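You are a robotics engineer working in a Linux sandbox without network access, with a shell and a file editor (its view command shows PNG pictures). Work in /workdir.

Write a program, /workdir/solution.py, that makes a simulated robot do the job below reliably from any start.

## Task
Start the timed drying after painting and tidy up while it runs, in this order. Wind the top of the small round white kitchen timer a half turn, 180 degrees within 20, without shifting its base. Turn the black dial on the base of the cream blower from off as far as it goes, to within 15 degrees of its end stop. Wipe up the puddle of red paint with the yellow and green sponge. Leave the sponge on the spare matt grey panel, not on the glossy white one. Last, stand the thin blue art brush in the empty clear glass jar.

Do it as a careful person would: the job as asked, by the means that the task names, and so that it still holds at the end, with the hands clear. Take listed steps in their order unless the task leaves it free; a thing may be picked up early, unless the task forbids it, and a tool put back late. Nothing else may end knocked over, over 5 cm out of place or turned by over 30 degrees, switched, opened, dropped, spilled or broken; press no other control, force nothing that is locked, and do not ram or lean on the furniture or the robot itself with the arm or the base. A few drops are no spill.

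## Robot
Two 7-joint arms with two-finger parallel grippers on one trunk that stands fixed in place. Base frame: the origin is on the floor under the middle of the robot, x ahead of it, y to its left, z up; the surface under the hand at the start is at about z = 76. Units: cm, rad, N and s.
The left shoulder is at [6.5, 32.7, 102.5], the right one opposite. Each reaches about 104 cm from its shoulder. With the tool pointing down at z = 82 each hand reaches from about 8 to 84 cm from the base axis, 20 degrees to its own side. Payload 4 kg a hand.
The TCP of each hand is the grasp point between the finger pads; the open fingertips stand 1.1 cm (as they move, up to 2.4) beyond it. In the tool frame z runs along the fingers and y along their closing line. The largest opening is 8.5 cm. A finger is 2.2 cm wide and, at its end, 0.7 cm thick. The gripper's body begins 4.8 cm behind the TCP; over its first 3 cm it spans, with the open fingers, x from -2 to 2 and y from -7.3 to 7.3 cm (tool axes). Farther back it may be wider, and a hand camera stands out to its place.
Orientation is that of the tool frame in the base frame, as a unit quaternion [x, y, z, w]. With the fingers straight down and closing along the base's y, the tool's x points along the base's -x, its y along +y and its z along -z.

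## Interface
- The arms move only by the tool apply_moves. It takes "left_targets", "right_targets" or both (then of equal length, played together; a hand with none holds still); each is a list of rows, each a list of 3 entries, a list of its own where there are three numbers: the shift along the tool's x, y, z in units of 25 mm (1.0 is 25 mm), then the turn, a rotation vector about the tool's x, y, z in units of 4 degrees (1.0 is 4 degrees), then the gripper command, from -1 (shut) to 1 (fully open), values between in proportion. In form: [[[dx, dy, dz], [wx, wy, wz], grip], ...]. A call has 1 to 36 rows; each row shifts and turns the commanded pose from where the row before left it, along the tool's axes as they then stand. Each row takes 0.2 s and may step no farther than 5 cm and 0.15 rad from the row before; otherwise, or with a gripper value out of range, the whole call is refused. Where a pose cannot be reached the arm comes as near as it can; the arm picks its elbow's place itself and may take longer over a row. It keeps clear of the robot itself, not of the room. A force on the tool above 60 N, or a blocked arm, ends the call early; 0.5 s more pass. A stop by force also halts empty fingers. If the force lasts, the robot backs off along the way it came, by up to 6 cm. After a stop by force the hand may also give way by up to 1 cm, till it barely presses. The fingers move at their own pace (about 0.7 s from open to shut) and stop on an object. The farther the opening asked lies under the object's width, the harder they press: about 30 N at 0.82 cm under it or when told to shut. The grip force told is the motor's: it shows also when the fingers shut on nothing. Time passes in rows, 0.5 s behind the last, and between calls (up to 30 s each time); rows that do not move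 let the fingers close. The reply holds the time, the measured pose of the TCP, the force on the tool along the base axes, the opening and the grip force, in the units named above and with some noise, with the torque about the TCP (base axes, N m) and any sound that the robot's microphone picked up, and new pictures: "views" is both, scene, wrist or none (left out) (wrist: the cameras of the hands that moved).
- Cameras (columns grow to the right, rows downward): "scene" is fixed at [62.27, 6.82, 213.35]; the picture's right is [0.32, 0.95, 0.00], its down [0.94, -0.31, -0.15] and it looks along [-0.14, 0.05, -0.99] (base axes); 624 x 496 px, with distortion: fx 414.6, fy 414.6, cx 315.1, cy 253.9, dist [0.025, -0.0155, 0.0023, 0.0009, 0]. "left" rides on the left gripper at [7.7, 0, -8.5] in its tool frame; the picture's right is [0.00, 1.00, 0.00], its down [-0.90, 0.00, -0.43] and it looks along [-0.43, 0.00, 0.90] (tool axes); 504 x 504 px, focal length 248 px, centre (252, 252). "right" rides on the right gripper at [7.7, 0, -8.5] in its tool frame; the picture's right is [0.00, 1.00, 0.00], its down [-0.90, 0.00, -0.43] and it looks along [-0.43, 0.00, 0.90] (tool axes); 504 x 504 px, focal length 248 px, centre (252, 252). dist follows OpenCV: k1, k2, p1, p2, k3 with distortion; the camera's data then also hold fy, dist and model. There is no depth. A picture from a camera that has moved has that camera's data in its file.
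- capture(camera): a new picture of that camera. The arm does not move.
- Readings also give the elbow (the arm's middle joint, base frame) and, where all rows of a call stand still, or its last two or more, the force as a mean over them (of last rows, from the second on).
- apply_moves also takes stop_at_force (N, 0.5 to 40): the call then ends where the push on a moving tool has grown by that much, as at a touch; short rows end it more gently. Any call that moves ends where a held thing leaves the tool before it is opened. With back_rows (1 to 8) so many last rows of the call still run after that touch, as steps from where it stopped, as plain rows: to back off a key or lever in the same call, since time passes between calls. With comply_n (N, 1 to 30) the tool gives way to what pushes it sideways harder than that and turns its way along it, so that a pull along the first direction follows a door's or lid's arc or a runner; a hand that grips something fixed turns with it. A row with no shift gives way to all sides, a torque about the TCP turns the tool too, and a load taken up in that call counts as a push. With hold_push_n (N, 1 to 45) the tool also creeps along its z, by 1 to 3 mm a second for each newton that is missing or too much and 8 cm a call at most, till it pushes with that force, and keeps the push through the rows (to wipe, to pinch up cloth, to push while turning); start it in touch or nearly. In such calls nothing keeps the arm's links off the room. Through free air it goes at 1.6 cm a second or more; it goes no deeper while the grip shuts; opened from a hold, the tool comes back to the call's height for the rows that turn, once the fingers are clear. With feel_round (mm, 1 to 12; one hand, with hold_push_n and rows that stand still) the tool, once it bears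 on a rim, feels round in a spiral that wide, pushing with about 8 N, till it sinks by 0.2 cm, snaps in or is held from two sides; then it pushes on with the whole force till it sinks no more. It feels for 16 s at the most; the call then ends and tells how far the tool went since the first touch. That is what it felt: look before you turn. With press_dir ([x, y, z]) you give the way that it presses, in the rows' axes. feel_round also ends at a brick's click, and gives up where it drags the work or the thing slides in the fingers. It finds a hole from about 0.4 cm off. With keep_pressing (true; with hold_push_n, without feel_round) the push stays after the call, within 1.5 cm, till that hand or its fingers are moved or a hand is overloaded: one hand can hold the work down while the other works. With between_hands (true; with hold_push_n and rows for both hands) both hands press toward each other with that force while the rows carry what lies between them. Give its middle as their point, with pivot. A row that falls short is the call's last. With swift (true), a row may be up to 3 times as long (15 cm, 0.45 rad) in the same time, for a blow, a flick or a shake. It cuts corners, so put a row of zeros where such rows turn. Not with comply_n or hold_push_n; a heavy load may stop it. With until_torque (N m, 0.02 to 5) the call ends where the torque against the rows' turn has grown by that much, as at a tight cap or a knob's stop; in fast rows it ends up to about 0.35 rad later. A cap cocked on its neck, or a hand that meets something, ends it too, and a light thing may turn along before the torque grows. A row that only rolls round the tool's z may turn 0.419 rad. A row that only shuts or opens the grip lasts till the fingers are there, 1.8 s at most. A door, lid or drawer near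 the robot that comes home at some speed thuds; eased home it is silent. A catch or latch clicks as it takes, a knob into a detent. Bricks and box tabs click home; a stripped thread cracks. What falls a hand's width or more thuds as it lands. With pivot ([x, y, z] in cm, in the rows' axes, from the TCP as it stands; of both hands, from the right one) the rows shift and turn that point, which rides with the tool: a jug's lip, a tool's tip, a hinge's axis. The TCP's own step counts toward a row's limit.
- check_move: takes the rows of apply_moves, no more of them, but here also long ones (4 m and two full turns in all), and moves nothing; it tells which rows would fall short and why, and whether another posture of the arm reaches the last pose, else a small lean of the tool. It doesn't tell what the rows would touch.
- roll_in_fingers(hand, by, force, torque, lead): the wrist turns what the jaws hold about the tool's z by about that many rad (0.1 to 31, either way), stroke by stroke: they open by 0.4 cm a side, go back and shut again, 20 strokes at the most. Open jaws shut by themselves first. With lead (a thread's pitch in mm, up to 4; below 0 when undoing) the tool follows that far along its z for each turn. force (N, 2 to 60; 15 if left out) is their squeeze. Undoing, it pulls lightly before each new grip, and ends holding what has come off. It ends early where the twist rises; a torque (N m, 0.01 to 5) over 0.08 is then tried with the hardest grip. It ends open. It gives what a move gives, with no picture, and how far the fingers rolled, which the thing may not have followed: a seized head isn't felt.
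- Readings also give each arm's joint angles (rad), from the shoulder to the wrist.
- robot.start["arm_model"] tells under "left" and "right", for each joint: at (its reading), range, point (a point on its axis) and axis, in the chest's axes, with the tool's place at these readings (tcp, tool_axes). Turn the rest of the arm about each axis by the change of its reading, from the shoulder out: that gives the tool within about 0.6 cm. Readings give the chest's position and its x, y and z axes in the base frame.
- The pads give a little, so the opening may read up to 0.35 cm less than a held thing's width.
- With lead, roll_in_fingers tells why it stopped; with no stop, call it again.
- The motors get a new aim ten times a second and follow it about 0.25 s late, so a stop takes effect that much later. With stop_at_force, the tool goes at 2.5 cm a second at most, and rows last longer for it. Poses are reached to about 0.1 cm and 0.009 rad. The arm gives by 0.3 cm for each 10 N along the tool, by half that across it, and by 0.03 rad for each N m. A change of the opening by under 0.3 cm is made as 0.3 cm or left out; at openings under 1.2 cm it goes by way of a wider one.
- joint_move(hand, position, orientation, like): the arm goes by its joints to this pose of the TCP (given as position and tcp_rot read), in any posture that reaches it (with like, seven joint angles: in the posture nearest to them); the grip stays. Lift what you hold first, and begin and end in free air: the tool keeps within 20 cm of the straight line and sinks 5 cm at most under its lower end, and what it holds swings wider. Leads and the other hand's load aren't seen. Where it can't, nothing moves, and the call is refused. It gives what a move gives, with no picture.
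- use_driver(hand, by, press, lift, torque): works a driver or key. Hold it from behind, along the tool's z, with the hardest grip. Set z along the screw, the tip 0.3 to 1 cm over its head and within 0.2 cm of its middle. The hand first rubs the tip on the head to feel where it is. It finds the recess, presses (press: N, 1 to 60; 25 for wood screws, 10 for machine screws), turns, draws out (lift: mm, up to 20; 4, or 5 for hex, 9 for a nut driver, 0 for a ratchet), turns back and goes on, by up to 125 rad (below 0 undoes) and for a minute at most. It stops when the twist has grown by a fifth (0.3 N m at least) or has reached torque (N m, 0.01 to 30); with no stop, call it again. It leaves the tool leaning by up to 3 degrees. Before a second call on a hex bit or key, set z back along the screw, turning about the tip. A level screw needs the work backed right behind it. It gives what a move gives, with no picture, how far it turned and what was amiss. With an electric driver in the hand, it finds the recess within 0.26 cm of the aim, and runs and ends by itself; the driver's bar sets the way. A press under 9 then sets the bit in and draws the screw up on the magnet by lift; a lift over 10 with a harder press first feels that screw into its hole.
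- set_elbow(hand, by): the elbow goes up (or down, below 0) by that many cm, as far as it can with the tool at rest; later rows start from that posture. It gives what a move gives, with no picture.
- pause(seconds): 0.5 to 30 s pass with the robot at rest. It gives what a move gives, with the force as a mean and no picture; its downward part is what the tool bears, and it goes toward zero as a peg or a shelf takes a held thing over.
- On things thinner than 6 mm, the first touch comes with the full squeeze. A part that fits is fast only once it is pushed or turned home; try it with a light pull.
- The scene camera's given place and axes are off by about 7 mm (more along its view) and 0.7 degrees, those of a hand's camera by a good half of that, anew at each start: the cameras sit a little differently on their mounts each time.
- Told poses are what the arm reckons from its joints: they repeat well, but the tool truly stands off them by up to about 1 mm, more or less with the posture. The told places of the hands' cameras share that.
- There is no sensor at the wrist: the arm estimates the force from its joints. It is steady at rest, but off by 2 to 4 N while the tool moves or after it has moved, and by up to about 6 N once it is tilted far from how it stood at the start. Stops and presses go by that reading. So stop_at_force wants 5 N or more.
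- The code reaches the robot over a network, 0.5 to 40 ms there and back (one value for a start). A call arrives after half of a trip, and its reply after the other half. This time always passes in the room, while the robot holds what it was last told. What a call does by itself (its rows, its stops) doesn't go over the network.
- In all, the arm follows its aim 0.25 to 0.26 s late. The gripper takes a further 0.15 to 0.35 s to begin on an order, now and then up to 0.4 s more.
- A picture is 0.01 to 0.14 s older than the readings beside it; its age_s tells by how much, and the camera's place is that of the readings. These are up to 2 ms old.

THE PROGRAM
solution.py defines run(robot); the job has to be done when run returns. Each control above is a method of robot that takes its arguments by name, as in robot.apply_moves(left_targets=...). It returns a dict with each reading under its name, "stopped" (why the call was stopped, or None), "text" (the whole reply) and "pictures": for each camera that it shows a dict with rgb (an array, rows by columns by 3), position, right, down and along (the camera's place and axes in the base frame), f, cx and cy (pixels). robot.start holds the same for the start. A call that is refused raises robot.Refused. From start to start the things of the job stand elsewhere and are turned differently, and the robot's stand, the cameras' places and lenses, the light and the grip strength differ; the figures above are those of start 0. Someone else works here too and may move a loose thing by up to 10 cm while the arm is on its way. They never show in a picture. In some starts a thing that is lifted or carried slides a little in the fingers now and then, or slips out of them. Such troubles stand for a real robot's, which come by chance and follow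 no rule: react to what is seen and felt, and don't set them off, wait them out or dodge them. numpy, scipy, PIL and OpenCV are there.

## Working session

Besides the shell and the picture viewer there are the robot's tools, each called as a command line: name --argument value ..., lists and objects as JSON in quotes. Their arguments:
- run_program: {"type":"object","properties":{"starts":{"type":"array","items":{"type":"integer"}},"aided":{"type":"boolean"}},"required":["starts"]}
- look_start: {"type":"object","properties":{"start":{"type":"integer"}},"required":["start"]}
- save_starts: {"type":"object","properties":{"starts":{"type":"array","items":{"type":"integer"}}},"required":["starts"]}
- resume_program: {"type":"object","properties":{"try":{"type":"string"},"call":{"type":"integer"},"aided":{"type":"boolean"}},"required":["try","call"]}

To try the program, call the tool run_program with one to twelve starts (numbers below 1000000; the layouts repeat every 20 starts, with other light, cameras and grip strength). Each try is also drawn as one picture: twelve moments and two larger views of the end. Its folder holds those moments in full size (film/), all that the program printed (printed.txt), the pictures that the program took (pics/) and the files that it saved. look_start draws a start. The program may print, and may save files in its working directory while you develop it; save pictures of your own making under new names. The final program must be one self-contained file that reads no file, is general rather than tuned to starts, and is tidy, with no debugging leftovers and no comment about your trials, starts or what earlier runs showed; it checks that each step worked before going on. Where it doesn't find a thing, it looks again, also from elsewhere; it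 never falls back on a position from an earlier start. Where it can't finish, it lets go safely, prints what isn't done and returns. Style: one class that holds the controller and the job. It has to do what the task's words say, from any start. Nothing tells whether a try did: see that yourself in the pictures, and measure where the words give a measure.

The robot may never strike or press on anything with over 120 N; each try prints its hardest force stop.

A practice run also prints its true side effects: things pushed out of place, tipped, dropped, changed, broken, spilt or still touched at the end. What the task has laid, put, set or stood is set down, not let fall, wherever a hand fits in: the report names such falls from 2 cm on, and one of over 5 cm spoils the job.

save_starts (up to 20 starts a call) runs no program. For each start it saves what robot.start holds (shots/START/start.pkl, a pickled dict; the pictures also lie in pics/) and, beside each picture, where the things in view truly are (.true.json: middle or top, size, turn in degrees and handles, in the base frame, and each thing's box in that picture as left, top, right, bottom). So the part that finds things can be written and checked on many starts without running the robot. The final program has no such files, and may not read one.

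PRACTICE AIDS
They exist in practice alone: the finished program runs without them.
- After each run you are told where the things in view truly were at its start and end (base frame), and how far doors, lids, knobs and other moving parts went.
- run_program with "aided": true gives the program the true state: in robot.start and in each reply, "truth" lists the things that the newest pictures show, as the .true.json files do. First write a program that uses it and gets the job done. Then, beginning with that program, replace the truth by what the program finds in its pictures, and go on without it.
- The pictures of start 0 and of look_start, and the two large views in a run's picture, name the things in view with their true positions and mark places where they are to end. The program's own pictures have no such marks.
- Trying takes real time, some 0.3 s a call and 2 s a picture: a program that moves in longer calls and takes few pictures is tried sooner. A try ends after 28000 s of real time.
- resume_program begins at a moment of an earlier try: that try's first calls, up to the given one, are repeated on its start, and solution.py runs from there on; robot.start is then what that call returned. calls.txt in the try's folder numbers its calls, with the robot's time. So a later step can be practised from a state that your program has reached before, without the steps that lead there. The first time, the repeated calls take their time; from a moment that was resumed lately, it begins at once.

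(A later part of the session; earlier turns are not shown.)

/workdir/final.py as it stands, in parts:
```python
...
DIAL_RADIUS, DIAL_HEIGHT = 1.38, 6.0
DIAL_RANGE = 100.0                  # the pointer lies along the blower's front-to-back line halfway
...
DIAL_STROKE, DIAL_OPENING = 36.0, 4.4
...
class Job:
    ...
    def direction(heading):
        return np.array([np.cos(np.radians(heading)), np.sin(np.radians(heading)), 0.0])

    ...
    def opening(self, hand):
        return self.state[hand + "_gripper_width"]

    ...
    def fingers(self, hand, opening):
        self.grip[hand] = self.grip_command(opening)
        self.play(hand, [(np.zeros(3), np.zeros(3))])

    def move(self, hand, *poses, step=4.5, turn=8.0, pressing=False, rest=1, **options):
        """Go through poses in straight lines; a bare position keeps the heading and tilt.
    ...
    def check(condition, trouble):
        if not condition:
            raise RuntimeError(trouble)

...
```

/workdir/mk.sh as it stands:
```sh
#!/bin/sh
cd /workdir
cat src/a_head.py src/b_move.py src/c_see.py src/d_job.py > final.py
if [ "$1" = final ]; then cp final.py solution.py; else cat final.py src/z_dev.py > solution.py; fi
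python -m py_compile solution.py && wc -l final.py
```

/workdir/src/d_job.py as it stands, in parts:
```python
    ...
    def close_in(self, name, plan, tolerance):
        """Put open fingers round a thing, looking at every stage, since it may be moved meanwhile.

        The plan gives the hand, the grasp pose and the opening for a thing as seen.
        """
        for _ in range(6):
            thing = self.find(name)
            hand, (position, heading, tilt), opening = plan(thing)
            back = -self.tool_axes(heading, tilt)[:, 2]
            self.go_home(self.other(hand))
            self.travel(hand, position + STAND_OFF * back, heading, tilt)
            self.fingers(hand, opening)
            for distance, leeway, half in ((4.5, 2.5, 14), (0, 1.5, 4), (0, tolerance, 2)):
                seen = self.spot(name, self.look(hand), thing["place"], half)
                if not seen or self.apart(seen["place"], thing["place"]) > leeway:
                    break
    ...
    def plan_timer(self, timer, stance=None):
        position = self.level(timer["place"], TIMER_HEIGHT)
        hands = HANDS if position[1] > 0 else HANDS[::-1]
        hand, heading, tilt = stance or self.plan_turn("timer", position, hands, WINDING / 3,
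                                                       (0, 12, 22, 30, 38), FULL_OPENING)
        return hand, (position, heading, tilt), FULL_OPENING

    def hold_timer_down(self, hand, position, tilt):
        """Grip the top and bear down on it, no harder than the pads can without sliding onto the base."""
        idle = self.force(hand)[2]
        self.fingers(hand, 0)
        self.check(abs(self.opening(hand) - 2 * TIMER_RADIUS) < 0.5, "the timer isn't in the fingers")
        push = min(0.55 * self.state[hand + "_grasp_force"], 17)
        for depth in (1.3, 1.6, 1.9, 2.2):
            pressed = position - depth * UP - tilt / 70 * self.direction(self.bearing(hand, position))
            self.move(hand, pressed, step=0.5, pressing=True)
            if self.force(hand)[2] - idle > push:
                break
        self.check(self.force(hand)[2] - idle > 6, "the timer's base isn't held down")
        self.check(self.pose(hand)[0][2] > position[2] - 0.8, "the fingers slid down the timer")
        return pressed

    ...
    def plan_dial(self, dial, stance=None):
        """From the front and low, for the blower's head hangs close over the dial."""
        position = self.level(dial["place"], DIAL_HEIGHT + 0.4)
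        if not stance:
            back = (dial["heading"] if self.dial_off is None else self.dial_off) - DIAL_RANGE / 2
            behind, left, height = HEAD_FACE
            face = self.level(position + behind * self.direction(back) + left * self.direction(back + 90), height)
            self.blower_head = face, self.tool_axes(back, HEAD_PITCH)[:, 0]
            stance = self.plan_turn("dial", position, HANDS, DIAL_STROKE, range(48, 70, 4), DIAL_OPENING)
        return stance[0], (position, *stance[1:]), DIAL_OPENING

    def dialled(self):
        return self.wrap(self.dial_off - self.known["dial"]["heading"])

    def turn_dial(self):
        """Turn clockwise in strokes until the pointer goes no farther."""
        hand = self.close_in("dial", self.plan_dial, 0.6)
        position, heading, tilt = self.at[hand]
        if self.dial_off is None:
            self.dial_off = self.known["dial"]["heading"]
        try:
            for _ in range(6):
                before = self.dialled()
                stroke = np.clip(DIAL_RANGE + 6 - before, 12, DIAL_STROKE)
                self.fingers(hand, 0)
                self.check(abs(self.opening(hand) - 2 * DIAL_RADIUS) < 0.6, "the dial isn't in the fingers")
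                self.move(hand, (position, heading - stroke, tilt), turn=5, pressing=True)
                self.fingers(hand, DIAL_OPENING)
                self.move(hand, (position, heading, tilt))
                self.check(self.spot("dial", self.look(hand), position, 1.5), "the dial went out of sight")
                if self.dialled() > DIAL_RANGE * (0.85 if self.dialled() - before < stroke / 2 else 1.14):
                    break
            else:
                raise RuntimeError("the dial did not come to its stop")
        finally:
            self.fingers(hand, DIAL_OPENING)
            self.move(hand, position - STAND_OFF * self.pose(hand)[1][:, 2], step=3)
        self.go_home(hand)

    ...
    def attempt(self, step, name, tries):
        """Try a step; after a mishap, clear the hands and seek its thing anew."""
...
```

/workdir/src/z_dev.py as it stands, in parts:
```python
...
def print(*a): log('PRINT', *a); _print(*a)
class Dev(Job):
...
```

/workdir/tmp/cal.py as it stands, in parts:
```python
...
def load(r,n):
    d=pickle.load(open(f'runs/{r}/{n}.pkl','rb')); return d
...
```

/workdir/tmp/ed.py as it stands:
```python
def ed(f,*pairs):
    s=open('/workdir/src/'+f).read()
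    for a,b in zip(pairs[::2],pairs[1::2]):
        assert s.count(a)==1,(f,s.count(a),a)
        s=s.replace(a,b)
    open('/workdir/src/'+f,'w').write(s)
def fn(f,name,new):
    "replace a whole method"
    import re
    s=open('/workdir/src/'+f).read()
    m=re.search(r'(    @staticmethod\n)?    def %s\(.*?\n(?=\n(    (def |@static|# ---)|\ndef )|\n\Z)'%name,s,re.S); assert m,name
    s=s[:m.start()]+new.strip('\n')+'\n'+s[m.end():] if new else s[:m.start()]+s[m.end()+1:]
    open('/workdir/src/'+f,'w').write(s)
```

View /workdir/tmp/m.png

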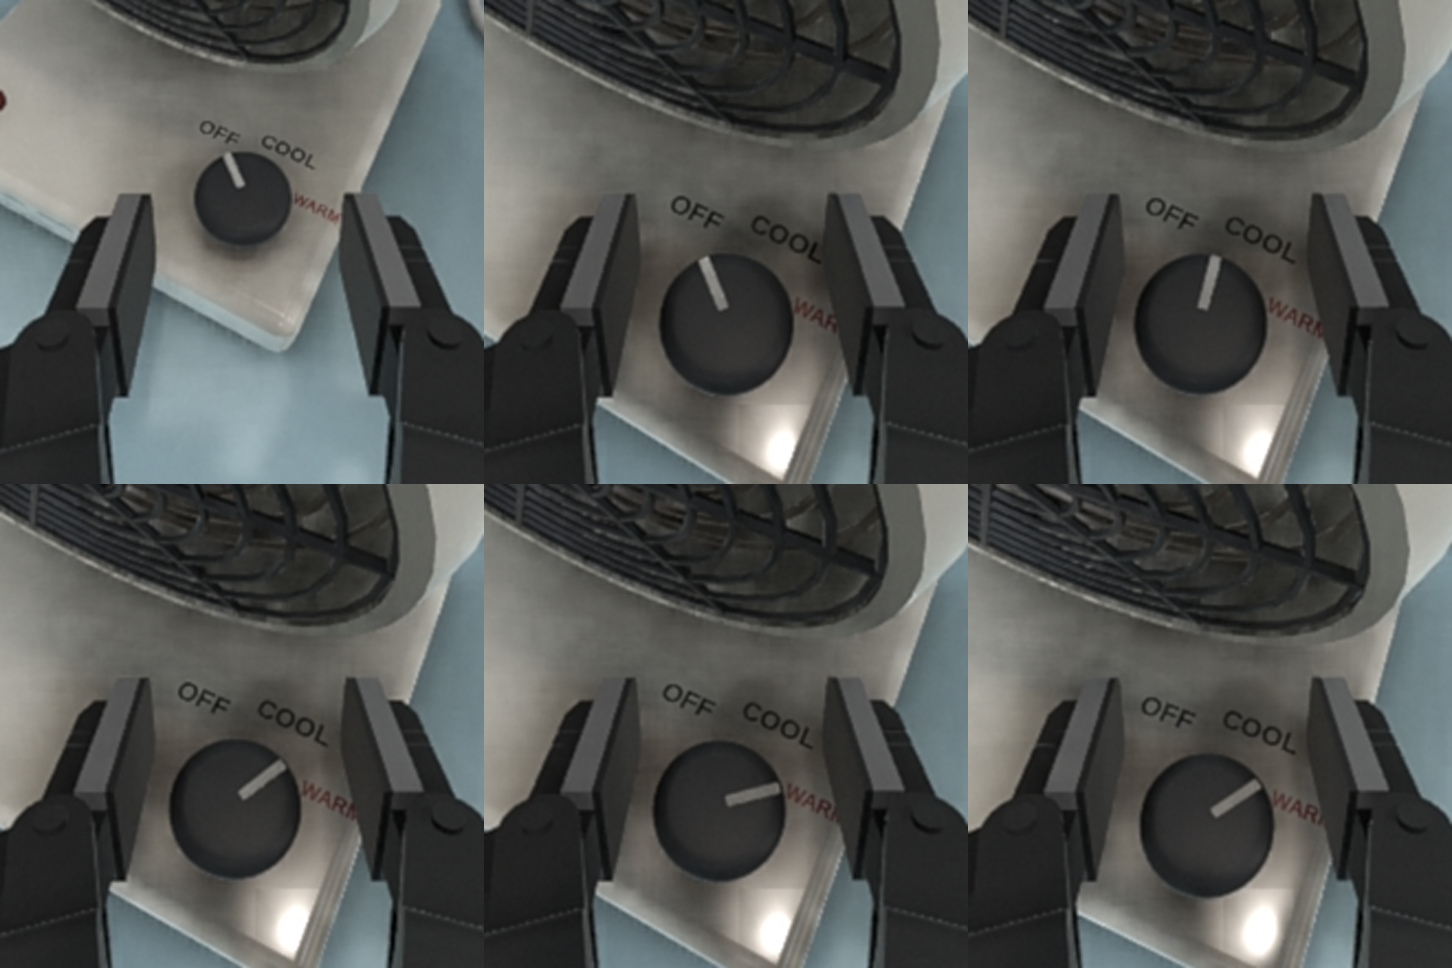

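```bash
cd /workdir; for f in runs/01[459]_*/log.txt; do echo -n "$(dirname $f | cut -c6-) "; sed -n '/STEP turn_dial/,/END turn_dial/p' $f | grep 'SPOT dial' | sed 's/.* h=\([-0-9]*\).*/\1/' | tr '\n' ' '; grep 'END turn_dial' $f | sed 's/.*dialled//'; done
```

```text
014_start13 12 10 10 330 294 266 264  106.0
014_start14 12 12 10 330 292 264 264  106.0
014_start17 12 12 12 330 290 266 266  106.0
014_start20 12 12 12 332 292 264 264  108.0
014_start21 12 12 12 334 294 264 264  108.0
014_start22 12 10 12 330 292 264 262  110.0
014_start4 14 12 12 330 292 264 264  108.0
014_start7 12 12 12 330 292 266 266  106.0
015_start23 12 10 10 332 294 262 262  108.0
015_start24 14 12 12 332 294 268 266  106.0
015_start25 015_start26 14 12 16 336 298 266 266  110.0
015_start27 14 12 14 336 298 266 260  114.0
015_start28 12 10 10 328 288 266 266  104.0
015_start29 12 10 10 330 292 264 264  106.0
015_start30 12 12 12 330 290 264 262  110.0
015_start31 12 12 10 332 296 264 264  106.0
015_start32 14 12 12 330 292 266 264  108.0
015_start33 14 12 12 332 294 266 266  106.0
015_start34 12 12 14 332 296 266 266  108.0
019_start25 12 12 12 334 294 266 266  106.0
019_start31 14 12 10 332 294 266 264  106.0
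019_start35 10 12 12 332 292 266 264  108.0
019_start36 12 12 12 330 292 266 264  108.0
019_start37 14 12 14 334 294 262 266  108.0
019_start38 14 14 12 334 294 266 266  106.0
```

```bash
cd /workdir; cat > solution.py <<'E'
def run(robot):
    s = robot.start
    print({k: s[k] for k in ('clock','left_position','left_gripper_width','left_grasp_force','left_ft_force','stopped') if k in s})
    r = robot.capture(camera='left')
    print([(t['name'], t.get('now'), t.get('centre')) for t in r['truth'] if 'dial' in t['name']])
E
```

```text
(no output)
```

resume_program --try "022_start204" --call 83 --aided true

```text
start 204: the program ran to its end; ended at 166 s after 1 calls; force stops 0; side effects: sponge was laid on the spill, not wiped over it; picture: runs/024_start204/film.png
truly, at the start (base frame, cm): dial middle [69.1, -12.0, 80.8], turned to 0.0 degrees (shut 0.0, open 355.0); blower dial middle [91.8, 0.9, 81.3], turned to -0.0 degrees (shut 0.0, open 100.0); sponge middle [36.5, -15.5, 77.6]; bare panel top [36.2, -37.8, 76.8], turned 169.0 degrees; art brush middle [29.1, 43.1, 76.5], turned 165.0 degrees; rinsing jar middle [38.1, 13.7, 80.7], turned 90.0 degrees; paper sheet middle [65.0, 30.0, 76.0], its own corners [[50.2, 40.5, 76.0], [50.2, 19.5, 76.1], [79.9, 19.5, 76.1], [79.9, 40.5, 76.0]], 100% lying open; glued panel middle [65.7, 30.7, 76.4], turned -88.0 degrees; long pebble middle [55.2, 2.0, 76.7], turned 14.0 degrees; veined round pebble middle [49.1, 1.0, 76.7], turned 66.0 degrees; large angular pebble middle [52.9, 0.9, 77.1], turned -136.0 degrees; chipped pebble middle [50.6, 1.0, 76.8], turned 111.0 degrees; speckled chipped pebble middle [56.3, 0.7, 76.8], turned 171.0 degrees; round pebble middle [50.0, -0.6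, 76.9], turned -29.0 degrees; long pebble middle [58.0, 1.2, 76.7], turned 101.0 degrees; angular pebble middle [54.7, 0.0, 76.8], turned 112.0 degrees
truly, at the end (base frame, cm): dial middle [69.2, -12.3, 80.8], turned to 182.9 degrees (shut 0.0, open 355.0); blower dial middle [91.3, 0.8, 81.3], turned to 85.2 degrees (shut 0.0, open 100.0); sponge middle [36.5, -15.5, 77.6]; bare panel top [36.2, -37.8, 76.8], turned 169.0 degrees; art brush middle [29.1, 43.1, 76.5], turned 165.0 degrees; rinsing jar middle [38.1, 13.7, 80.7], turned 90.0 degrees; warm-air blower middle [98.1, 1.6, 85.9], turned -126.0 degrees; blower fan middle [99.5, 0.5, 88.5], turned to 196895.3 degrees (shut 0.0, open 360.0); warm-air blower cord middle [103.6, -18.1, 77.1]; lid middle [86.0, -22.0, 84.6], turned -90.0 degrees; glue tub middle [86.0, -22.0, 80.4], turned -90.0 degrees; glue dish middle [100.0, 25.0, 78.5], turned -90.0 degrees; kitchen timer middle [69.2, -12.3, 77.7], turned -80.0 degrees; warm-air blower plug middle [113.8, -20.0, 89.0], turned -90.0 degrees; speckled round pebble middle [62.3, 1.2, 76.8], turned 62.0 degrees; veined angular pebble middle [62.3, -2.2, 76.8], turned -55.0 degrees
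truly, parts that move: dial turns from 0 (shut) to 355 (open) degrees: 0 at the start, 0 to 188.1 on the way, 182.9 at the end; blower dial turns from 0 (shut) to 100 (open) degrees: -0 at the start, -0 to 100 on the way, 85.2 at the end; blower fan turns from 0 (shut) to 360 (open) degrees: -0 at the start, -0 to 196895 on the way, 196895 at the end
{'clock': 165.8, 'left_position': [92.11, 0.19, 83.37], 'left_gripper_width': 4.4, 'left_grasp_force': 0.1, 'left_ft_force': [1.1, 1.3, 3.2], 'stopped': None}
[('dial', 182.9, [69.2, -12.3, 80.8]), ('blower dial', 85.2, [91.3, 0.8, 81.3])]
```

```bash
cd /workdir; cat > solution.py <<'E'
def run(robot):
    def show(s):
        print({k: s[k] for k in ('clock','left_position','left_tcp_rot','left_gripper_width','left_ft_force','left_joint angles','stopped') if k in s})
        r = robot.capture(camera='left')
        print([(t.get('now'), t.get('centre')) for t in r['truth'] if 'blower dial' in t['name']])
    show(robot.start)
    show(robot.apply_moves(left_targets=[[[0,0,0],[0,0,0],2*4.4/8.5-1]]))
    show(robot.pause(seconds=1))
E
for n in 079 087 093 098 104; do python -c "import json;d=json.load(open('runs/022_start204/pics/${n}_left.json'));print(d['position'])"; done
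```

```text
[89.51, 1.21, 93.37]
[89.38, 1.06, 93.49]
[89.42, 1.0, 93.57]
[89.41, 1.0, 93.51]
[89.41, 1.0, 93.52]
```

resume_program --try "022_start204" --call 82 --aided true

```text
start 204: the program ran to its end; ended at 167 s after 5 calls; force stops 0; side effects: sponge was laid on the spill, not wiped over it; picture: runs/025_start204/film.png
truly, at the start (base frame, cm): dial middle [69.1, -12.0, 80.8], turned to 0.0 degrees (shut 0.0, open 355.0); blower dial middle [91.8, 0.9, 81.3], turned to -0.0 degrees (shut 0.0, open 100.0); sponge middle [36.5, -15.5, 77.6]; bare panel top [36.2, -37.8, 76.8], turned 169.0 degrees; art brush middle [29.1, 43.1, 76.5], turned 165.0 degrees; rinsing jar middle [38.1, 13.7, 80.7], turned 90.0 degrees; paper sheet middle [65.0, 30.0, 76.0], its own corners [[50.2, 40.5, 76.0], [50.2, 19.5, 76.1], [79.9, 19.5, 76.1], [79.9, 40.5, 76.0]], 100% lying open; glued panel middle [65.7, 30.7, 76.4], turned -88.0 degrees; long pebble middle [55.2, 2.0, 76.7], turned 14.0 degrees; veined round pebble middle [49.1, 1.0, 76.7], turned 66.0 degrees; large angular pebble middle [52.9, 0.9, 77.1], turned -136.0 degrees; chipped pebble middle [50.6, 1.0, 76.8], turned 111.0 degrees; speckled chipped pebble middle [56.3, 0.7, 76.8], turned 171.0 degrees; round pebble middle [50.0, -0.6, 76.9], turned -29.0 degrees; long pebble middle [58.0, 1.2, 76.7], turned 101.0 degrees; angular pebble middle [54.7, 0.0, 76.8], turned 112.0 degrees
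truly, at the end (base frame, cm): dial middle [69.2, -12.3, 80.8], turned to 182.8 degrees (shut 0.0, open 355.0); blower dial middle [91.3, 0.8, 81.3], turned to 86.7 degrees (shut 0.0, open 100.0); sponge middle [36.5, -15.5, 77.6]; bare panel top [36.2, -37.8, 76.8], turned 169.0 degrees; art brush middle [29.1, 43.1, 76.5], turned 165.0 degrees; rinsing jar middle [38.1, 13.7, 80.7], turned 90.0 degrees; warm-air blower middle [98.1, 1.6, 85.9], turned -126.0 degrees; blower fan middle [99.5, 0.5, 88.5], turned to 207971.3 degrees (shut 0.0, open 360.0); warm-air blower cord middle [103.6, -18.1, 77.1]; lid middle [86.0, -22.0, 84.6], turned -90.0 degrees; glue tub middle [86.0, -22.0, 80.4], turned -90.0 degrees; glue dish middle [100.0, 25.0, 78.5], turned -90.0 degrees; kitchen timer middle [69.2, -12.3, 77.7], turned -80.0 degrees; warm-air blower plug middle [113.8, -20.0, 89.0], turned -90.0 degrees; speckled round pebble middle [62.3, 1.2, 76.8], turned 62.0 degrees; veined angular pebble middle [62.3, -2.2, 76.8], turned -55.0 degrees
truly, parts that move: dial turns from 0 (shut) to 355 (open) degrees: 0 at the start, 0 to 188.1 on the way, 182.8 at the end; blower dial turns from 0 (shut) to 100 (open) degrees: -0 at the start, -0 to 100 on the way, 86.7 at the end; blower fan turns from 0 (shut) to 360 (open) degrees: -0 at the start, -0 to 207971 on the way, 207971 at the end
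{'clock': 163.5, 'left_position': [92.16, 0.28, 83.33], 'left_tcp_rot': [0.861, -0.199, 0.458, 0.098], 'left_gripper_width': 0.32, 'left_ft_force': [4.0, 1.3, 10.0], 'left_joint angles': [0.232, 1.248, -0.279, 0.873, 0.681, 0.084, -0.38], 'stopped': None}
[(100.0, [91.3, 0.8, 81.3])]
{'clock': 165.7, 'left_position': [92.08, 0.28, 83.34], 'left_tcp_rot': [0.862, -0.204, 0.454, 0.095], 'left_gripper_width': 4.4, 'left_ft_force': [0.0, 0.6, 3.3], 'left_joint angles': [0.229, 1.248, -0.298, 0.864, 0.686, 0.108, -0.363], 'stopped': None}
[(86.7, [91.3, 0.8, 81.3])]
{'clock': 167.2, 'left_position': [92.1, 0.29, 83.36], 'left_tcp_rot': [0.862, -0.204, 0.454, 0.095], 'left_gripper_width': 4.4, 'left_ft_force': [0.0, 0.6, 3.2], 'left_joint angles': [0.229, 1.248, -0.298, 0.864, 0.686, 0.108, -0.363], 'stopped': None}
[(86.7, [91.3, 0.8, 81.3])]
```

```bash
cd /workdir; cat > tmp/e.py <<'E'
from ed import *
ed('d_job.py','''            for _ in range(6):
                before = self.dialled()
''','''            for _ in range(8):
                before = self.dialled()
''','''                self.fingers(hand, 0)
                self.check(abs(self.opening(hand) - 2 * DIAL_RADIUS) < 0.6, "the dial isn't in the fingers")
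''','''                self.fingers(hand, 2 * DIAL_RADIUS - 0.6)
                self.check(abs(self.opening(hand) - 2 * DIAL_RADIUS) < 0.35, "the dial isn't in the fingers")
''','''                if self.dialled() > DIAL_RANGE * (0.85 if self.dialled() - before < stroke / 2 else 1.14):
                    break
''','''                stalled = -5 < self.dialled() - before < stroke / 2
                if self.dialled() > DIAL_RANGE * (0.95 if stalled else 1.14):
                    break
''')
E
(cd tmp; python e.py); ./mk.sh; cat >> solution.py <<'E'
def run(robot):
    j = Dev(robot); j.attempt(j.survey, None, 1); j.attempt(j.turn_dial, 'dial', 1)
E
```

```text
1154 final.py
```

run_program --starts '[31,204,35]' --aided true

```text
start 31: the program ran to its end; ended at 124 s after 59 calls; force stops 0; side effects: sponge was laid on the spill, not wiped over it; picture: runs/026_start31/film.png
truly, at the start (base frame, cm): dial middle [60.2, 23.2, 80.8], turned to 0.0 degrees (shut 0.0, open 355.0); blower dial middle [91.8, 10.9, 81.3], turned to -0.0 degrees (shut 0.0, open 100.0); sponge middle [31.9, -5.6, 77.6]; bare panel top [31.4, -34.4, 76.8], turned -166.0 degrees; art brush middle [42.5, 62.0, 76.5], turned 142.0 degrees; rinsing jar middle [24.0, 35.6, 80.7], turned 175.0 degrees; large long pebble middle [49.2, -3.1, 76.8], turned 97.0 degrees; large long pebble middle [49.5, -5.8, 76.8], turned -49.0 degrees; speckled round pebble middle [49.7, 0.4, 76.8], turned -159.0 degrees; large angular pebble middle [50.8, -1.7, 77.0], turned 99.0 degrees; round pebble middle [50.6, -4.9, 76.7], turned -37.0 degrees; round pebble middle [49.5, 2.6, 77.0], turned 125.0 degrees; small veined angular pebble middle [49.8, -11.4, 76.8], turned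 37.0 degrees; large veined round pebble middle [52.3, -3.6, 76.9], turned 54.0 degrees; angular pebble middle [52.3, -5.7, 76.8], turned 97.0 degrees; round pebble middle [51.8, 0.3, 76.8], turned -108.0 degrees
truly, at the end (base frame, cm): dial middle [60.2, 23.2, 80.8], turned to 0.0 degrees (shut 0.0, open 355.0); blower dial middle [91.7, 11.0, 81.3], turned to 100.0 degrees (shut 0.0, open 100.0); sponge middle [31.9, -5.6, 77.6]; bare panel top [31.4, -34.4, 76.8], turned -166.0 degrees; art brush middle [42.5, 62.0, 76.5], turned 142.0 degrees; rinsing jar middle [24.0, 35.6, 80.7], turned 175.0 degrees; measuring jug middle [73.0, -63.0, 98.2], turned -30.0 degrees; bare panel middle [31.4, -34.4, 76.4], turned -164.0 degrees; sorting dish middle [55.0, -38.5, 77.4], turned -90.0 degrees; round pebble middle [49.4, -29.8, 76.7], turned 66.0 degrees
truly, parts that move: dial turns from 0 (shut) to 355 (open) degrees: 0 at the start, 0 to 0 on the way, 0 at the end; blower dial turns from 0 (shut) to 100 (open) degrees: -0 at the start, -0 to 100 on the way, 100 at the end; blower fan turns from 0 (shut) to 360 (open) degrees: -0 at the start, -0 to 210623 on the way, 210623 at the end

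start 204: the program ran to its end; ended at 129 s after 59 calls; force stops 0; side effects: sponge was laid on the spill, not wiped over it; picture: runs/026_start204/film.png
truly, at the start (base frame, cm): dial middle [69.1, -12.0, 80.8], turned to 0.0 degrees (shut 0.0, open 355.0); blower dial middle [91.8, 0.9, 81.3], turned to -0.0 degrees (shut 0.0, open 100.0); sponge middle [36.5, -15.5, 77.6]; bare panel top [36.2, -37.8, 76.8], turned 169.0 degrees; art brush middle [29.1, 43.1, 76.5], turned 165.0 degrees; rinsing jar middle [38.1, 13.7, 80.7], turned 90.0 degrees; paper sheet middle [65.0, 30.0, 76.0], its own corners [[50.2, 40.5, 76.0], [50.2, 19.5, 76.1], [79.9, 19.5, 76.1], [79.9, 40.5, 76.0]], 100% lying open; glued panel middle [65.7, 30.7, 76.4], turned -88.0 degrees; long pebble middle [55.2, 2.0, 76.7], turned 14.0 degrees; veined round pebble middle [49.1, 1.0, 76.7], turned 66.0 degrees; large angular pebble middle [52.9, 0.9, 77.1], turned -136.0 degrees; chipped pebble middle [50.6, 1.0, 76.8], turned 111.0 degrees; speckled chipped pebble middle [56.3, 0.7, 76.8], turned 171.0 degrees; round pebble middle [50.0, -0.6, 76.9], turned -29.0 degrees; long pebble middle [58.0, 1.2, 76.7], turned 101.0 degrees; angular pebble middle [54.7, 0.0, 76.8], turned 112.0 degrees
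truly, at the end (base frame, cm): dial middle [69.1, -12.0, 80.8], turned to 0.0 degrees (shut 0.0, open 355.0); blower dial middle [91.5, 0.7, 81.3], turned to 96.7 degrees (shut 0.0, open 100.0); sponge middle [36.5, -15.5, 77.6]; bare panel top [36.2, -37.8, 76.8], turned 169.0 degrees; art brush middle [29.1, 43.1, 76.5], turned 165.0 degrees; rinsing jar middle [38.1, 13.7, 80.7], turned 90.0 degrees; bare panel middle [36.2, -37.8, 76.4], turned 171.0 degrees; sorting dish middle [55.0, -48.5, 77.4], turned -90.0 degrees; round pebble middle [49.4, -39.8, 76.7], turned 66.0 degrees; small long pebble middle [50.7, -40.6, 76.6], turned -165.0 degrees; veined angular pebble middle [50.9, -39.0, 76.9], turned 114.0 degrees; round pebble middle [49.4, -38.0, 76.7], turned -12.0 degrees; round pebble middle [52.3, -40.0, 76.8], turned 47.0 degrees; glue brush middle [35.0, 75.0, 76.4], turned -90.0 degrees; angular pebble middle [52.2, -38.6, 76.8], turned -104.0 degrees; small veined chipped pebble middle [49.3, -36.3, 76.6], turned 115.0 degrees
truly, parts that move: dial turns from 0 (shut) to 355 (open) degrees: 0 at the start, 0 to 0 on the way, 0 at the end; blower dial turns from 0 (shut) to 100 (open) degrees: -0 at the start, -0 to 100 on the way, 96.7 at the end; blower fan turns from 0 (shut) to 360 (open) degrees: -0 at the start, -0 to 231449 on the way, 231449 at the end

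start 35: the program ran to its end; ended at 127 s after 59 calls; force stops 0; side effects: sponge was laid on the spill, not wiped over it; picture: runs/026_start35/film.png
truly, at the start (base frame, cm): dial middle [77.1, 3.5, 80.8], turned to 0.0 degrees (shut 0.0, open 355.0); blower dial middle [91.8, 5.9, 81.3], turned to -0.0 degrees (shut 0.0, open 100.0); sponge middle [25.8, -11.6, 77.6]; bare panel top [32.9, -37.4, 76.8], turned -97.0 degrees; art brush middle [37.9, 42.7, 76.5], turned 86.0 degrees; rinsing jar middle [27.0, 12.5, 80.7], turned -149.0 degrees; large long pebble middle [49.2, -8.1, 76.8], turned 97.0 degrees; large long pebble middle [49.5, -10.8, 76.8], turned -49.0 degrees; speckled round pebble middle [49.7, -4.6, 76.8], turned -159.0 degrees; round pebble middle [50.6, -9.9, 76.7], turned -37.0 degrees; large angular pebble middle [50.8, -6.7, 77.0], turned 99.0 degrees; round pebble middle [49.5, -2.4, 77.0], turned 125.0 degrees; large speckled angular pebble middle [50.0, -18.4, 77.0], turned 53.0 degrees; veined round pebble middle [49.1, 6.0, 76.7], turned 66.0 degrees; large veined round pebble middle [52.3, -8.6, 76.9], turned 54.0 degrees; angular pebble middle [52.3, -10.7, 76.8], turned 97.0 degrees
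truly, at the end (base frame, cm): dial middle [77.1, 3.5, 80.8], turned to 0.0 degrees (shut 0.0, open 355.0); blower dial middle [91.6, 5.9, 81.3], turned to 100.0 degrees (shut 0.0, open 100.0); sponge middle [25.8, -11.6, 77.6]; bare panel top [32.9, -37.4, 76.8], turned -97.0 degrees; art brush middle [37.9, 42.7, 76.5], turned 86.0 degrees; rinsing jar middle [27.0, 12.5, 80.7], turned -149.0 degrees; bare panel middle [32.9, -37.4, 76.4], turned -95.0 degrees; measuring jug middle [73.0, -68.0, 98.2], turned -30.0 degrees; sorting dish middle [55.0, -43.5, 77.4], turned -90.0 degrees; round pebble middle [49.4, -34.8, 76.7], turned 66.0 degrees; veined angular pebble middle [50.9, -34.0, 76.9], turned 114.0 degrees; round pebble middle [52.3, -35.0, 76.8], turned 47.0 degrees; round pebble middle [49.4, -33.0, 76.7], turned -12.0 degrees; angular pebble middle [52.2, -33.6, 76.8], turned -104.0 degrees; veined round pebble middle [54.1, -34.6, 77.0], turned -78.0 degrees; angular pebble middle [50.8, -31.8, 76.9], turned -129.0 degrees
truly, parts that move: dial turns from 0 (shut) to 355 (open) degrees: 0 at the start, 0 to 0 on the way, 0 at the end; blower dial turns from 0 (shut) to 100 (open) degrees: -0 at the start, -0 to 100 on the way, 100 at the end; blower fan turns from 0 (shut) to 360 (open) degrees: -0 at the start, -0 to 230357 on the way, 230357 at the end
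```

```bash
cd /workdir; for s in 204 31 35; do tmp/L 026_start$s 'STEP turn' | grep -v LOOK | sed -n '9,31p' | cut -c1-150; echo; done
```

```text
 SPOT dial v13 [92.02 0.69] s=0.94 h=12 err [ 0.22 -0.21]
 t=89.2 l n=2 p=[92.04 0.69 82.44] h=-13.0 t=55.8 F=[2.1, 1.4, 4.4] w=4.44 g=0.1 
 t=91.1 l n=1 p=[91.99 0.89 82.46] h=-12.8 t=55.6 F=[-1.5, 3.7, 5.0] w=2.75 g=20.1 
 t=93.9 l n=9 p=[91.91 0.61 82.48] h=-49.0 t=56.1 F=[-3.9, 3.8, 3.6] w=2.72 g=20.4 
 t=95.5 l n=1 p=[91.91 0.61 82.49] h=-49.0 t=56.3 F=[0.9, 0.8, 2.3] w=4.35 g=0.1 
 t=98.0 l n=6 p=[91.96 0.43 82.34] h=-13.1 t=56.3 F=[1.3, 0.9, 3.6] w=4.35 g=0.1 
 SPOT dial v14 [91.97 0.51] s=0.93 h=334 err [ 0.17 -0.29]
 t=99.8 l n=1 p=[92.07 0.74 82.43] h=-12.7 t=56.4 F=[2.3, 3.9, 5.5] w=2.72 g=20.4 
 t=102.4 l n=9 p=[91.85 0.39 82.43] h=-49.3 t=56.0 F=[-0.5, -0.1, 6.0] w=2.72 g=20.2 ['heard: click']
 t=103.5 l n=1 p=[91.93 0.37 82.33] h=-49.2 t=55.9 F=[0.2, -0.2, 3.6] w=4.35 g=0.1 
 t=106.2 l n=6 p=[91.96 0.4 82.4 ] h=-13.0 t=56.0 F=[2.2, 1.1, 3.1] w=4.35 g=0.2 
 SPOT dial v15 [91.92 0.39] s=0.97 h=296 err [ 0.22 -0.21]
 t=107.5 l n=1 p=[91.98 0.57 82.29] h=-12.8 t=56.1 F=[2.3, 3.7, 4.0] w=2.72 g=20.2 
 t=109.7 l n=7 p=[91.82 0.32 82.31] h=-43.2 t=55.7 F=[-0.6, -4.8, 2.0] w=2.72 g=20.1 ['heard: click']
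 t=111.1 l n=1 p=[91.95 0.49 82.42] h=-43.2 t=55.7 F=[1.7, -1.6, 3.0] w=4.35 g=0.1 
 t=113.5 l n=5 p=[91.95 0.56 82.48] h=-13.4 t=56.1 F=[1.1, 0.7, 3.5] w=4.35 g=0.0 
 SPOT dial v16 [91.79 0.27] s=1.00 h=268 err [ 0.19 -0.23]
 t=115.3 l n=1 p=[91.94 0.54 82.48] h=-13.4 t=56.1 F=[1.2, 0.7, 5.3] w=2.72 g=19.7 
 t=117.1 l n=4 p=[92.09 0.4 82.63] h=-24.8 t=56.1 F=[2.2, -1.8, 6.4] w=2.48 g=17.3 
 t=119.2 l n=1 p=[92.1 0.42 82.71] h=-24.7 t=56.2 F=[2.1, 0.0, 4.1] w=4.44 g=0.1 
 t=120.4 l n=3 p=[92.03 0.65 82.3 ] h=-12.8 t=55.8 F=[2.2, 0.8, 4.0] w=4.44 g=0.2 
 SPOT dial v17 [91.69 0.41] s=0.97 h=270 err [ 0.19 -0.29]
 t=121.2 l n=1 p=[92.03 0.66 82.3 ] h=-12.8 t=55.8 F=[2.5, 1.0, 3.8] w=4.44 g=0.1 

 SPOT dial v13 [91.71 11. ] s=0.93 h=12 err [-0.09 0.1 ]
 t=87.9 l n=2 p=[91.66 10.96 82.5 ] h=-6.7 t=56.1 F=[0.4, -0.1, 0.3] w=4.44 g=0.1 
 t=89.7 l n=1 p=[91.68 10.96 82.42] h=-6.5 t=55.8 F=[0.0, -1.3, -0.2] w=2.77 g=19.7 
 t=92.0 l n=9 p=[91.69 10.99 82.39] h=-42.5 t=55.8 F=[0.6, -2.4, -0.1] w=2.77 g=19.3 
 t=93.1 l n=1 p=[91.71 11.05 82.42] h=-42.5 t=55.8 F=[0.6, -1.2, -1.0] w=4.4 g=0.1 
 t=95.3 l n=6 p=[91.73 11.07 82.4 ] h=-6.6 t=56.1 F=[0.6, -0.7, 0.6] w=4.4 g=0.0 
 SPOT dial v14 [91.71 11.04] s=0.93 h=332 err [-0.09 0.14]
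 t=97.3 l n=1 p=[91.71 10.94 82.43] h=-6.8 t=56.3 F=[1.4, -2.9, 1.0] w=2.77 g=18.8 
 t=99.7 l n=9 p=[91.71 10.96 82.42] h=-42.8 t=56.0 F=[1.8, -1.7, -0.4] w=2.77 g=19.2 ['heard: click']
 t=101.0 l n=1 p=[91.73 11.13 82.42] h=-42.6 t=56.1 F=[1.4, 0.2, -0.7] w=4.4 g=0.1 
 t=103.1 l n=6 p=[91.72 11.11 82.47] h=-6.8 t=55.6 F=[0.7, -0.7, -0.2] w=4.4 g=0.0 
 SPOT dial v15 [91.7 11.05] s=0.94 h=294 err [0. 0.15]
 t=105.1 l n=1 p=[91.72 10.96 82.37] h=-6.7 t=55.8 F=[1.7, -2.8, -0.3] w=2.77 g=19.4 
 t=107.2 l n=7 p=[91.66 11.06 82.38] h=-34.6 t=56.0 F=[1.7, -3.4, 0.3] w=2.77 g=19.4 
 t=108.5 l n=1 p=[91.67 11.26 82.42] h=-34.6 t=56.0 F=[0.1, -0.2, -0.7] w=4.4 g=0.0 ['heard: click']
 t=110.3 l n=5 p=[91.68 11.14 82.44] h=-6.6 t=55.9 F=[0.2, 0.8, 1.0] w=4.4 g=0.0 
 SPOT dial v16 [91.6 11.07] s=0.98 h=266 err [-0.1 0.07]
 t=112.3 l n=1 p=[91.66 11.06 82.45] h=-6.8 t=56.1 F=[-1.5, -1.8, 0.9] w=2.74 g=19.7 
 t=113.6 l n=4 p=[91.8 11. 82.45] h=-17.8 t=56.1 F=[0.3, -2.5, 1.2] w=2.77 g=19.3 
 t=114.7 l n=1 p=[91.76 11.15 82.34] h=-18.4 t=56.0 F=[0.6, 0.2, 0.1] w=4.37 g=0.0 
 t=115.9 l n=3 p=[91.75 11.15 82.41] h=-6.6 t=56.1 F=[0.5, -0.7, 0.0] w=4.37 g=0.1 
 SPOT dial v17 [91.63 11.11] s=0.99 h=264 err [-0.07 0.11]
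 t=116.7 l n=1 p=[91.75 11.18 82.37] h=-6.7 t=56.1 F=[0.4, -0.7, -0.1] w=4.37 g=0.0 

 SPOT dial v13 [92.14 5.87] s=0.93 h=12 err [ 0.34 -0.03]
 t=88.0 l n=2 p=[92.1 5.84 82.5 ] h=-9.5 t=56.0 F=[0.1, -0.1, 4.0] w=4.45 g=0.0 
 t=89.8 l n=1 p=[92.09 5.88 82.41] h=-9.4 t=56.0 F=[0.5, -0.3, 2.2] w=2.77 g=25.7 
 t=92.8 l n=9 p=[92.03 5.69 82.43] h=-45.7 t=56.2 F=[-1.8, 0.0, 4.2] w=2.77 g=25.9 
 t=93.9 l n=1 p=[92.16 5.81 82.37] h=-45.0 t=56.2 F=[1.3, 1.7, 2.4] w=4.45 g=0.1 
 t=96.7 l n=6 p=[92.14 5.7 82.43] h=-9.2 t=56.0 F=[-1.4, -0.2, 3.1] w=4.45 g=0.1 
 SPOT dial v14 [92.16 5.87] s=0.93 h=334 err [ 0.36 -0.03]
 t=98.5 l n=1 p=[92.2 5.83 82.35] h=-9.2 t=56.0 F=[1.0, 3.0, 2.0] w=2.74 g=26.4 
 t=101.1 l n=9 p=[91.98 5.61 82.42] h=-45.5 t=55.7 F=[-1.3, -1.6, 2.6] w=2.74 g=26.0 ['heard: click']
 t=102.5 l n=1 p=[92.09 5.78 82.4 ] h=-45.5 t=55.7 F=[-2.3, 1.5, 1.9] w=4.45 g=0.0 
 t=105.2 l n=6 p=[92.17 5.75 82.52] h=-9.6 t=55.9 F=[-1.3, 0.1, 2.0] w=4.45 g=0.0 
 SPOT dial v15 [91.97 5.98] s=0.96 h=296 err [0.37 0.08]
 t=107.2 l n=1 p=[92.15 5.85 82.43] h=-9.5 t=55.9 F=[1.3, 1.5, 3.6] w=2.74 g=25.9 
 t=109.7 l n=8 p=[92. 5.59 82.54] h=-39.2 t=56.0 F=[0.6, 0.7, 2.7] w=2.74 g=25.3 ['heard: click']
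 t=110.8 l n=1 p=[92.08 5.79 82.36] h=-39.2 t=56.0 F=[0.0, 1.5, 2.3] w=4.45 g=0.0 
 t=113.5 l n=5 p=[92.12 5.83 82.44] h=-9.3 t=56.2 F=[1.2, 0.7, 2.6] w=4.45 g=0.0 
 SPOT dial v16 [91.97 5.89] s=0.97 h=266 err [ 0.37 -0.01]
 t=115.4 l n=1 p=[92.11 5.84 82.42] h=-9.1 t=56.2 F=[1.6, 0.6, 2.8] w=2.74 g=25.9 
 t=116.7 l n=4 p=[92.16 5.75 82.45] h=-21.1 t=55.7 F=[1.2, -1.6, 3.9] w=2.74 g=25.5 
 t=117.8 l n=1 p=[92.14 5.88 82.44] h=-21.1 t=55.7 F=[1.0, 1.6, 1.0] w=4.45 g=0.1 
 t=119.1 l n=3 p=[92.14 5.88 82.4 ] h=-9.5 t=55.9 F=[-0.7, -0.5, 2.0] w=4.45 g=0.1 
 SPOT dial v17 [91.92 5.91] s=0.99 h=264 err [0.32 0.01]
 t=120.0 l n=1 p=[92.15 5.87 82.36] h=-9.5 t=55.9 F=[-0.7, -0.5, 2.3] w=4.45 g=0.1 
```

```bash
cd /workdir; for f in runs/01[459]_*/log.txt; do echo -n "$(dirname $f | cut -c6-) "; sed -n '/STEP turn_dial/,/END turn_dial/p' $f | grep 'SPOT dial' | tail -5 | sed -n '1p;5p' | sed 's/.*dial v[0-9]* \(\[[^]]*\]\).*err/\1 err/' | tr '\n' ' ';  sed -n '/STEP turn_dial/,/END turn_dial/p' $f | grep -E 'g=[1-4][0-9]' | tail -1 | sed 's/ *t=[0-9.]* \(.\) n=[0-9]* /\1 /; s/F=.*w=/w=/'; done; echo
```

```text
014_start13 [91.73  5.88] err [-0.07 -0.02] [91.65  5.85] err [-0.05 -0.05] l p=[91.75  5.85 82.43] h=-1.0 t=52.0 w=2.76 g=31.2   
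014_start14 [91.97  5.81] err [ 0.17 -0.09] [91.96  5.71] err [ 0.16 -0.09] l p=[92.04  5.73 82.39] h=-11.2 t=56.1 w=2.73 g=29.0   
014_start17 [91.94 10.8 ] err [ 0.14 -0.1 ] [91.69 10.64] err [ 0.19 -0.16] l p=[91.99 10.7  82.47] h=-18.4 t=56.4 w=2.62 g=32.6   
014_start20 [91.95  5.59] err [ 0.15 -0.31] [91.81  5.19] err [ 0.21 -0.41] l p=[91.94  5.35 82.41] h=-21.5 t=56.3 w=2.74 g=24.5   
014_start21 [91.86 10.82] err [ 0.06 -0.08] [91.84 10.85] err [ 0.14 -0.05] l p=[92.05 10.78 82.52] h=-17.5 t=56.2 w=2.76 g=40.9   
014_start22 [91.63  5.67] err [-0.17 -0.23] [91.44  5.62] err [-0.16 -0.28] l p=[91.7   5.81 82.41] h=-11.2 t=55.9 w=2.72 g=27.7   
014_start4 [91.78  0.72] err [-0.02 -0.18] [91.51  0.9 ] err [ 0.01 -0.2 ] l p=[91.9   0.97 82.37] h=-13.8 t=56.0 w=2.72 g=25.9   
014_start7 [91.86 10.81] err [ 0.06 -0.09] [91.76 10.77] err [ 0.16 -0.13] l p=[92.   10.8  82.45] h=-18.0 t=56.0 w=2.71 g=36.3   
015_start23 [91.98  6.12] err [0.18 0.22] [91.91  6.41] err [0.21 0.11] l p=[92.06  6.23 82.41] h=-11.3 t=56.0 w=2.73 g=21.0   
015_start24 [91.97  0.78] err [ 0.17 -0.12] [91.82  0.71] err [ 0.22 -0.19] l p=[92.05  0.64 82.41] h=-24.5 t=55.7 w=2.74 g=44.6   
015_start25 015_start26 [91.9   6.07] err [0.1  0.17] [91.73  6.27] err [0.13 0.27] l p=[91.94  6.07 82.37] h=-21.2 t=56.1 w=2.75 g=20.6   
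015_start27 [91.8  11.01] err [-0.    0.11] [91.66 11.62] err [0.06 0.12] l p=[91.93 11.39 82.48] h=-17.1 t=56.0 w=2.71 g=40.9   
015_start28 [91.93  0.72] err [ 0.13 -0.18] [91.74  0.69] err [ 0.14 -0.21] l p=[92.04  0.78 82.46] h=-13.9 t=55.9 w=2.73 g=20.9   
015_start29 [92.02 10.75] err [ 0.22 -0.15] [92.11 10.69] err [ 0.21 -0.21] l p=[92.22 10.7  82.52] h=-18.2 t=56.4 w=2.73 g=30.6   
015_start30 [96.78  0.75] err [-0.02 -0.15] [96.51  0.99] err [ 0.01 -0.11] l p=[96.84  0.98 82.39] h=-13.2 t=59.8 w=2.72 g=25.8   
015_start31 [91.71 11.01] err [-0.09  0.11] [91.65 11.31] err [-0.05  0.11] l p=[91.75 11.18 82.46] h=-18.1 t=56.1 w=2.77 g=19.8   
015_start32 [91.85  5.76] err [ 0.05 -0.14] [91.71  5.73] err [ 0.11 -0.17] l p=[91.94  5.81 82.44] h=-10.6 t=56.4 w=2.74 g=41.8   
015_start33 [91.91  5.76] err [ 0.11 -0.14] [91.71  5.74] err [ 0.11 -0.16] l p=[92.01  5.82 82.44] h=-10.7 t=51.9 w=2.72 g=35.7   
015_start34 [91.73  5.83] err [-0.07 -0.07] [91.53  5.84] err [-0.07 -0.16] l p=[91.92  5.8  82.6 ] h=-21.3 t=56.4 w=2.71 g=27.1   
019_start25 [91.87  5.73] err [ 0.07 -0.17] [91.75  5.54] err [ 0.15 -0.26] l p=[91.96  5.66 82.41] h=-21.1 t=55.8 w=2.72 g=39.1   
019_start31 [91.69 11.01] err [-0.11  0.11] [91.62 11.19] err [-0.08  0.09] l p=[91.74 11.1  82.47] h=-18.2 t=56.0 w=2.77 g=19.8   
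019_start35 [92.1   5.91] err [0.3  0.01] [92.01  6.11] err [0.41 0.01] l p=[92.15  5.9  82.4 ] h=-20.5 t=55.9 w=2.74 g=44.1   
019_start36 [91.76  5.74] err [-0.04 -0.16] [91.62  5.54] err [ 0.02 -0.16] l p=[91.77  5.69 82.43] h=-11.9 t=56.4 w=2.72 g=21.1   
019_start37 [91.76 11.06] err [-0.04  0.16] [91.66 11.24] err [-0.04  0.14] l p=[91.79 11.09 82.37] h=-17.6 t=55.9 w=2.76 g=28.5   
019_start38 [92.07 10.76] err [ 0.27 -0.14] [91.97 10.72] err [ 0.37 -0.18] l p=[92.09 10.62 82.39] h=-27.6 t=55.9 w=2.72 g=23.2   
```

```bash
cd /workdir; cat > tmp/e.py <<'E'
from ed import *
ed('d_job.py','''        return stance[0], (position, *stance[1:]), DIAL_OPENING
''','''        hand, heading, tilt = stance
        return hand, (position - 0.2 * self.direction(heading), heading, tilt), DIAL_OPENING
''','''                self.fingers(hand, 2 * DIAL_RADIUS - 0.6)
''','''                _, (position, _, _), _ = self.plan_dial(self.known["dial"], (hand, heading, tilt))
                self.move(hand, position, rest=0)
                self.fingers(hand, 2 * DIAL_RADIUS - 0.6)
''','''        """Turn clockwise in strokes until the pointer goes no farther."""
''','''        """Turn clockwise in strokes until the pointer goes no farther, following the blower as it gives."""
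''')
E
(cd tmp; python e.py); ./mk.sh; cat >> solution.py <<'E'
def run(robot):
    j = Dev(robot); j.attempt(j.survey, None, 1); j.attempt(j.turn_dial, 'dial', 1)
E
```

```text
1157 final.py
```

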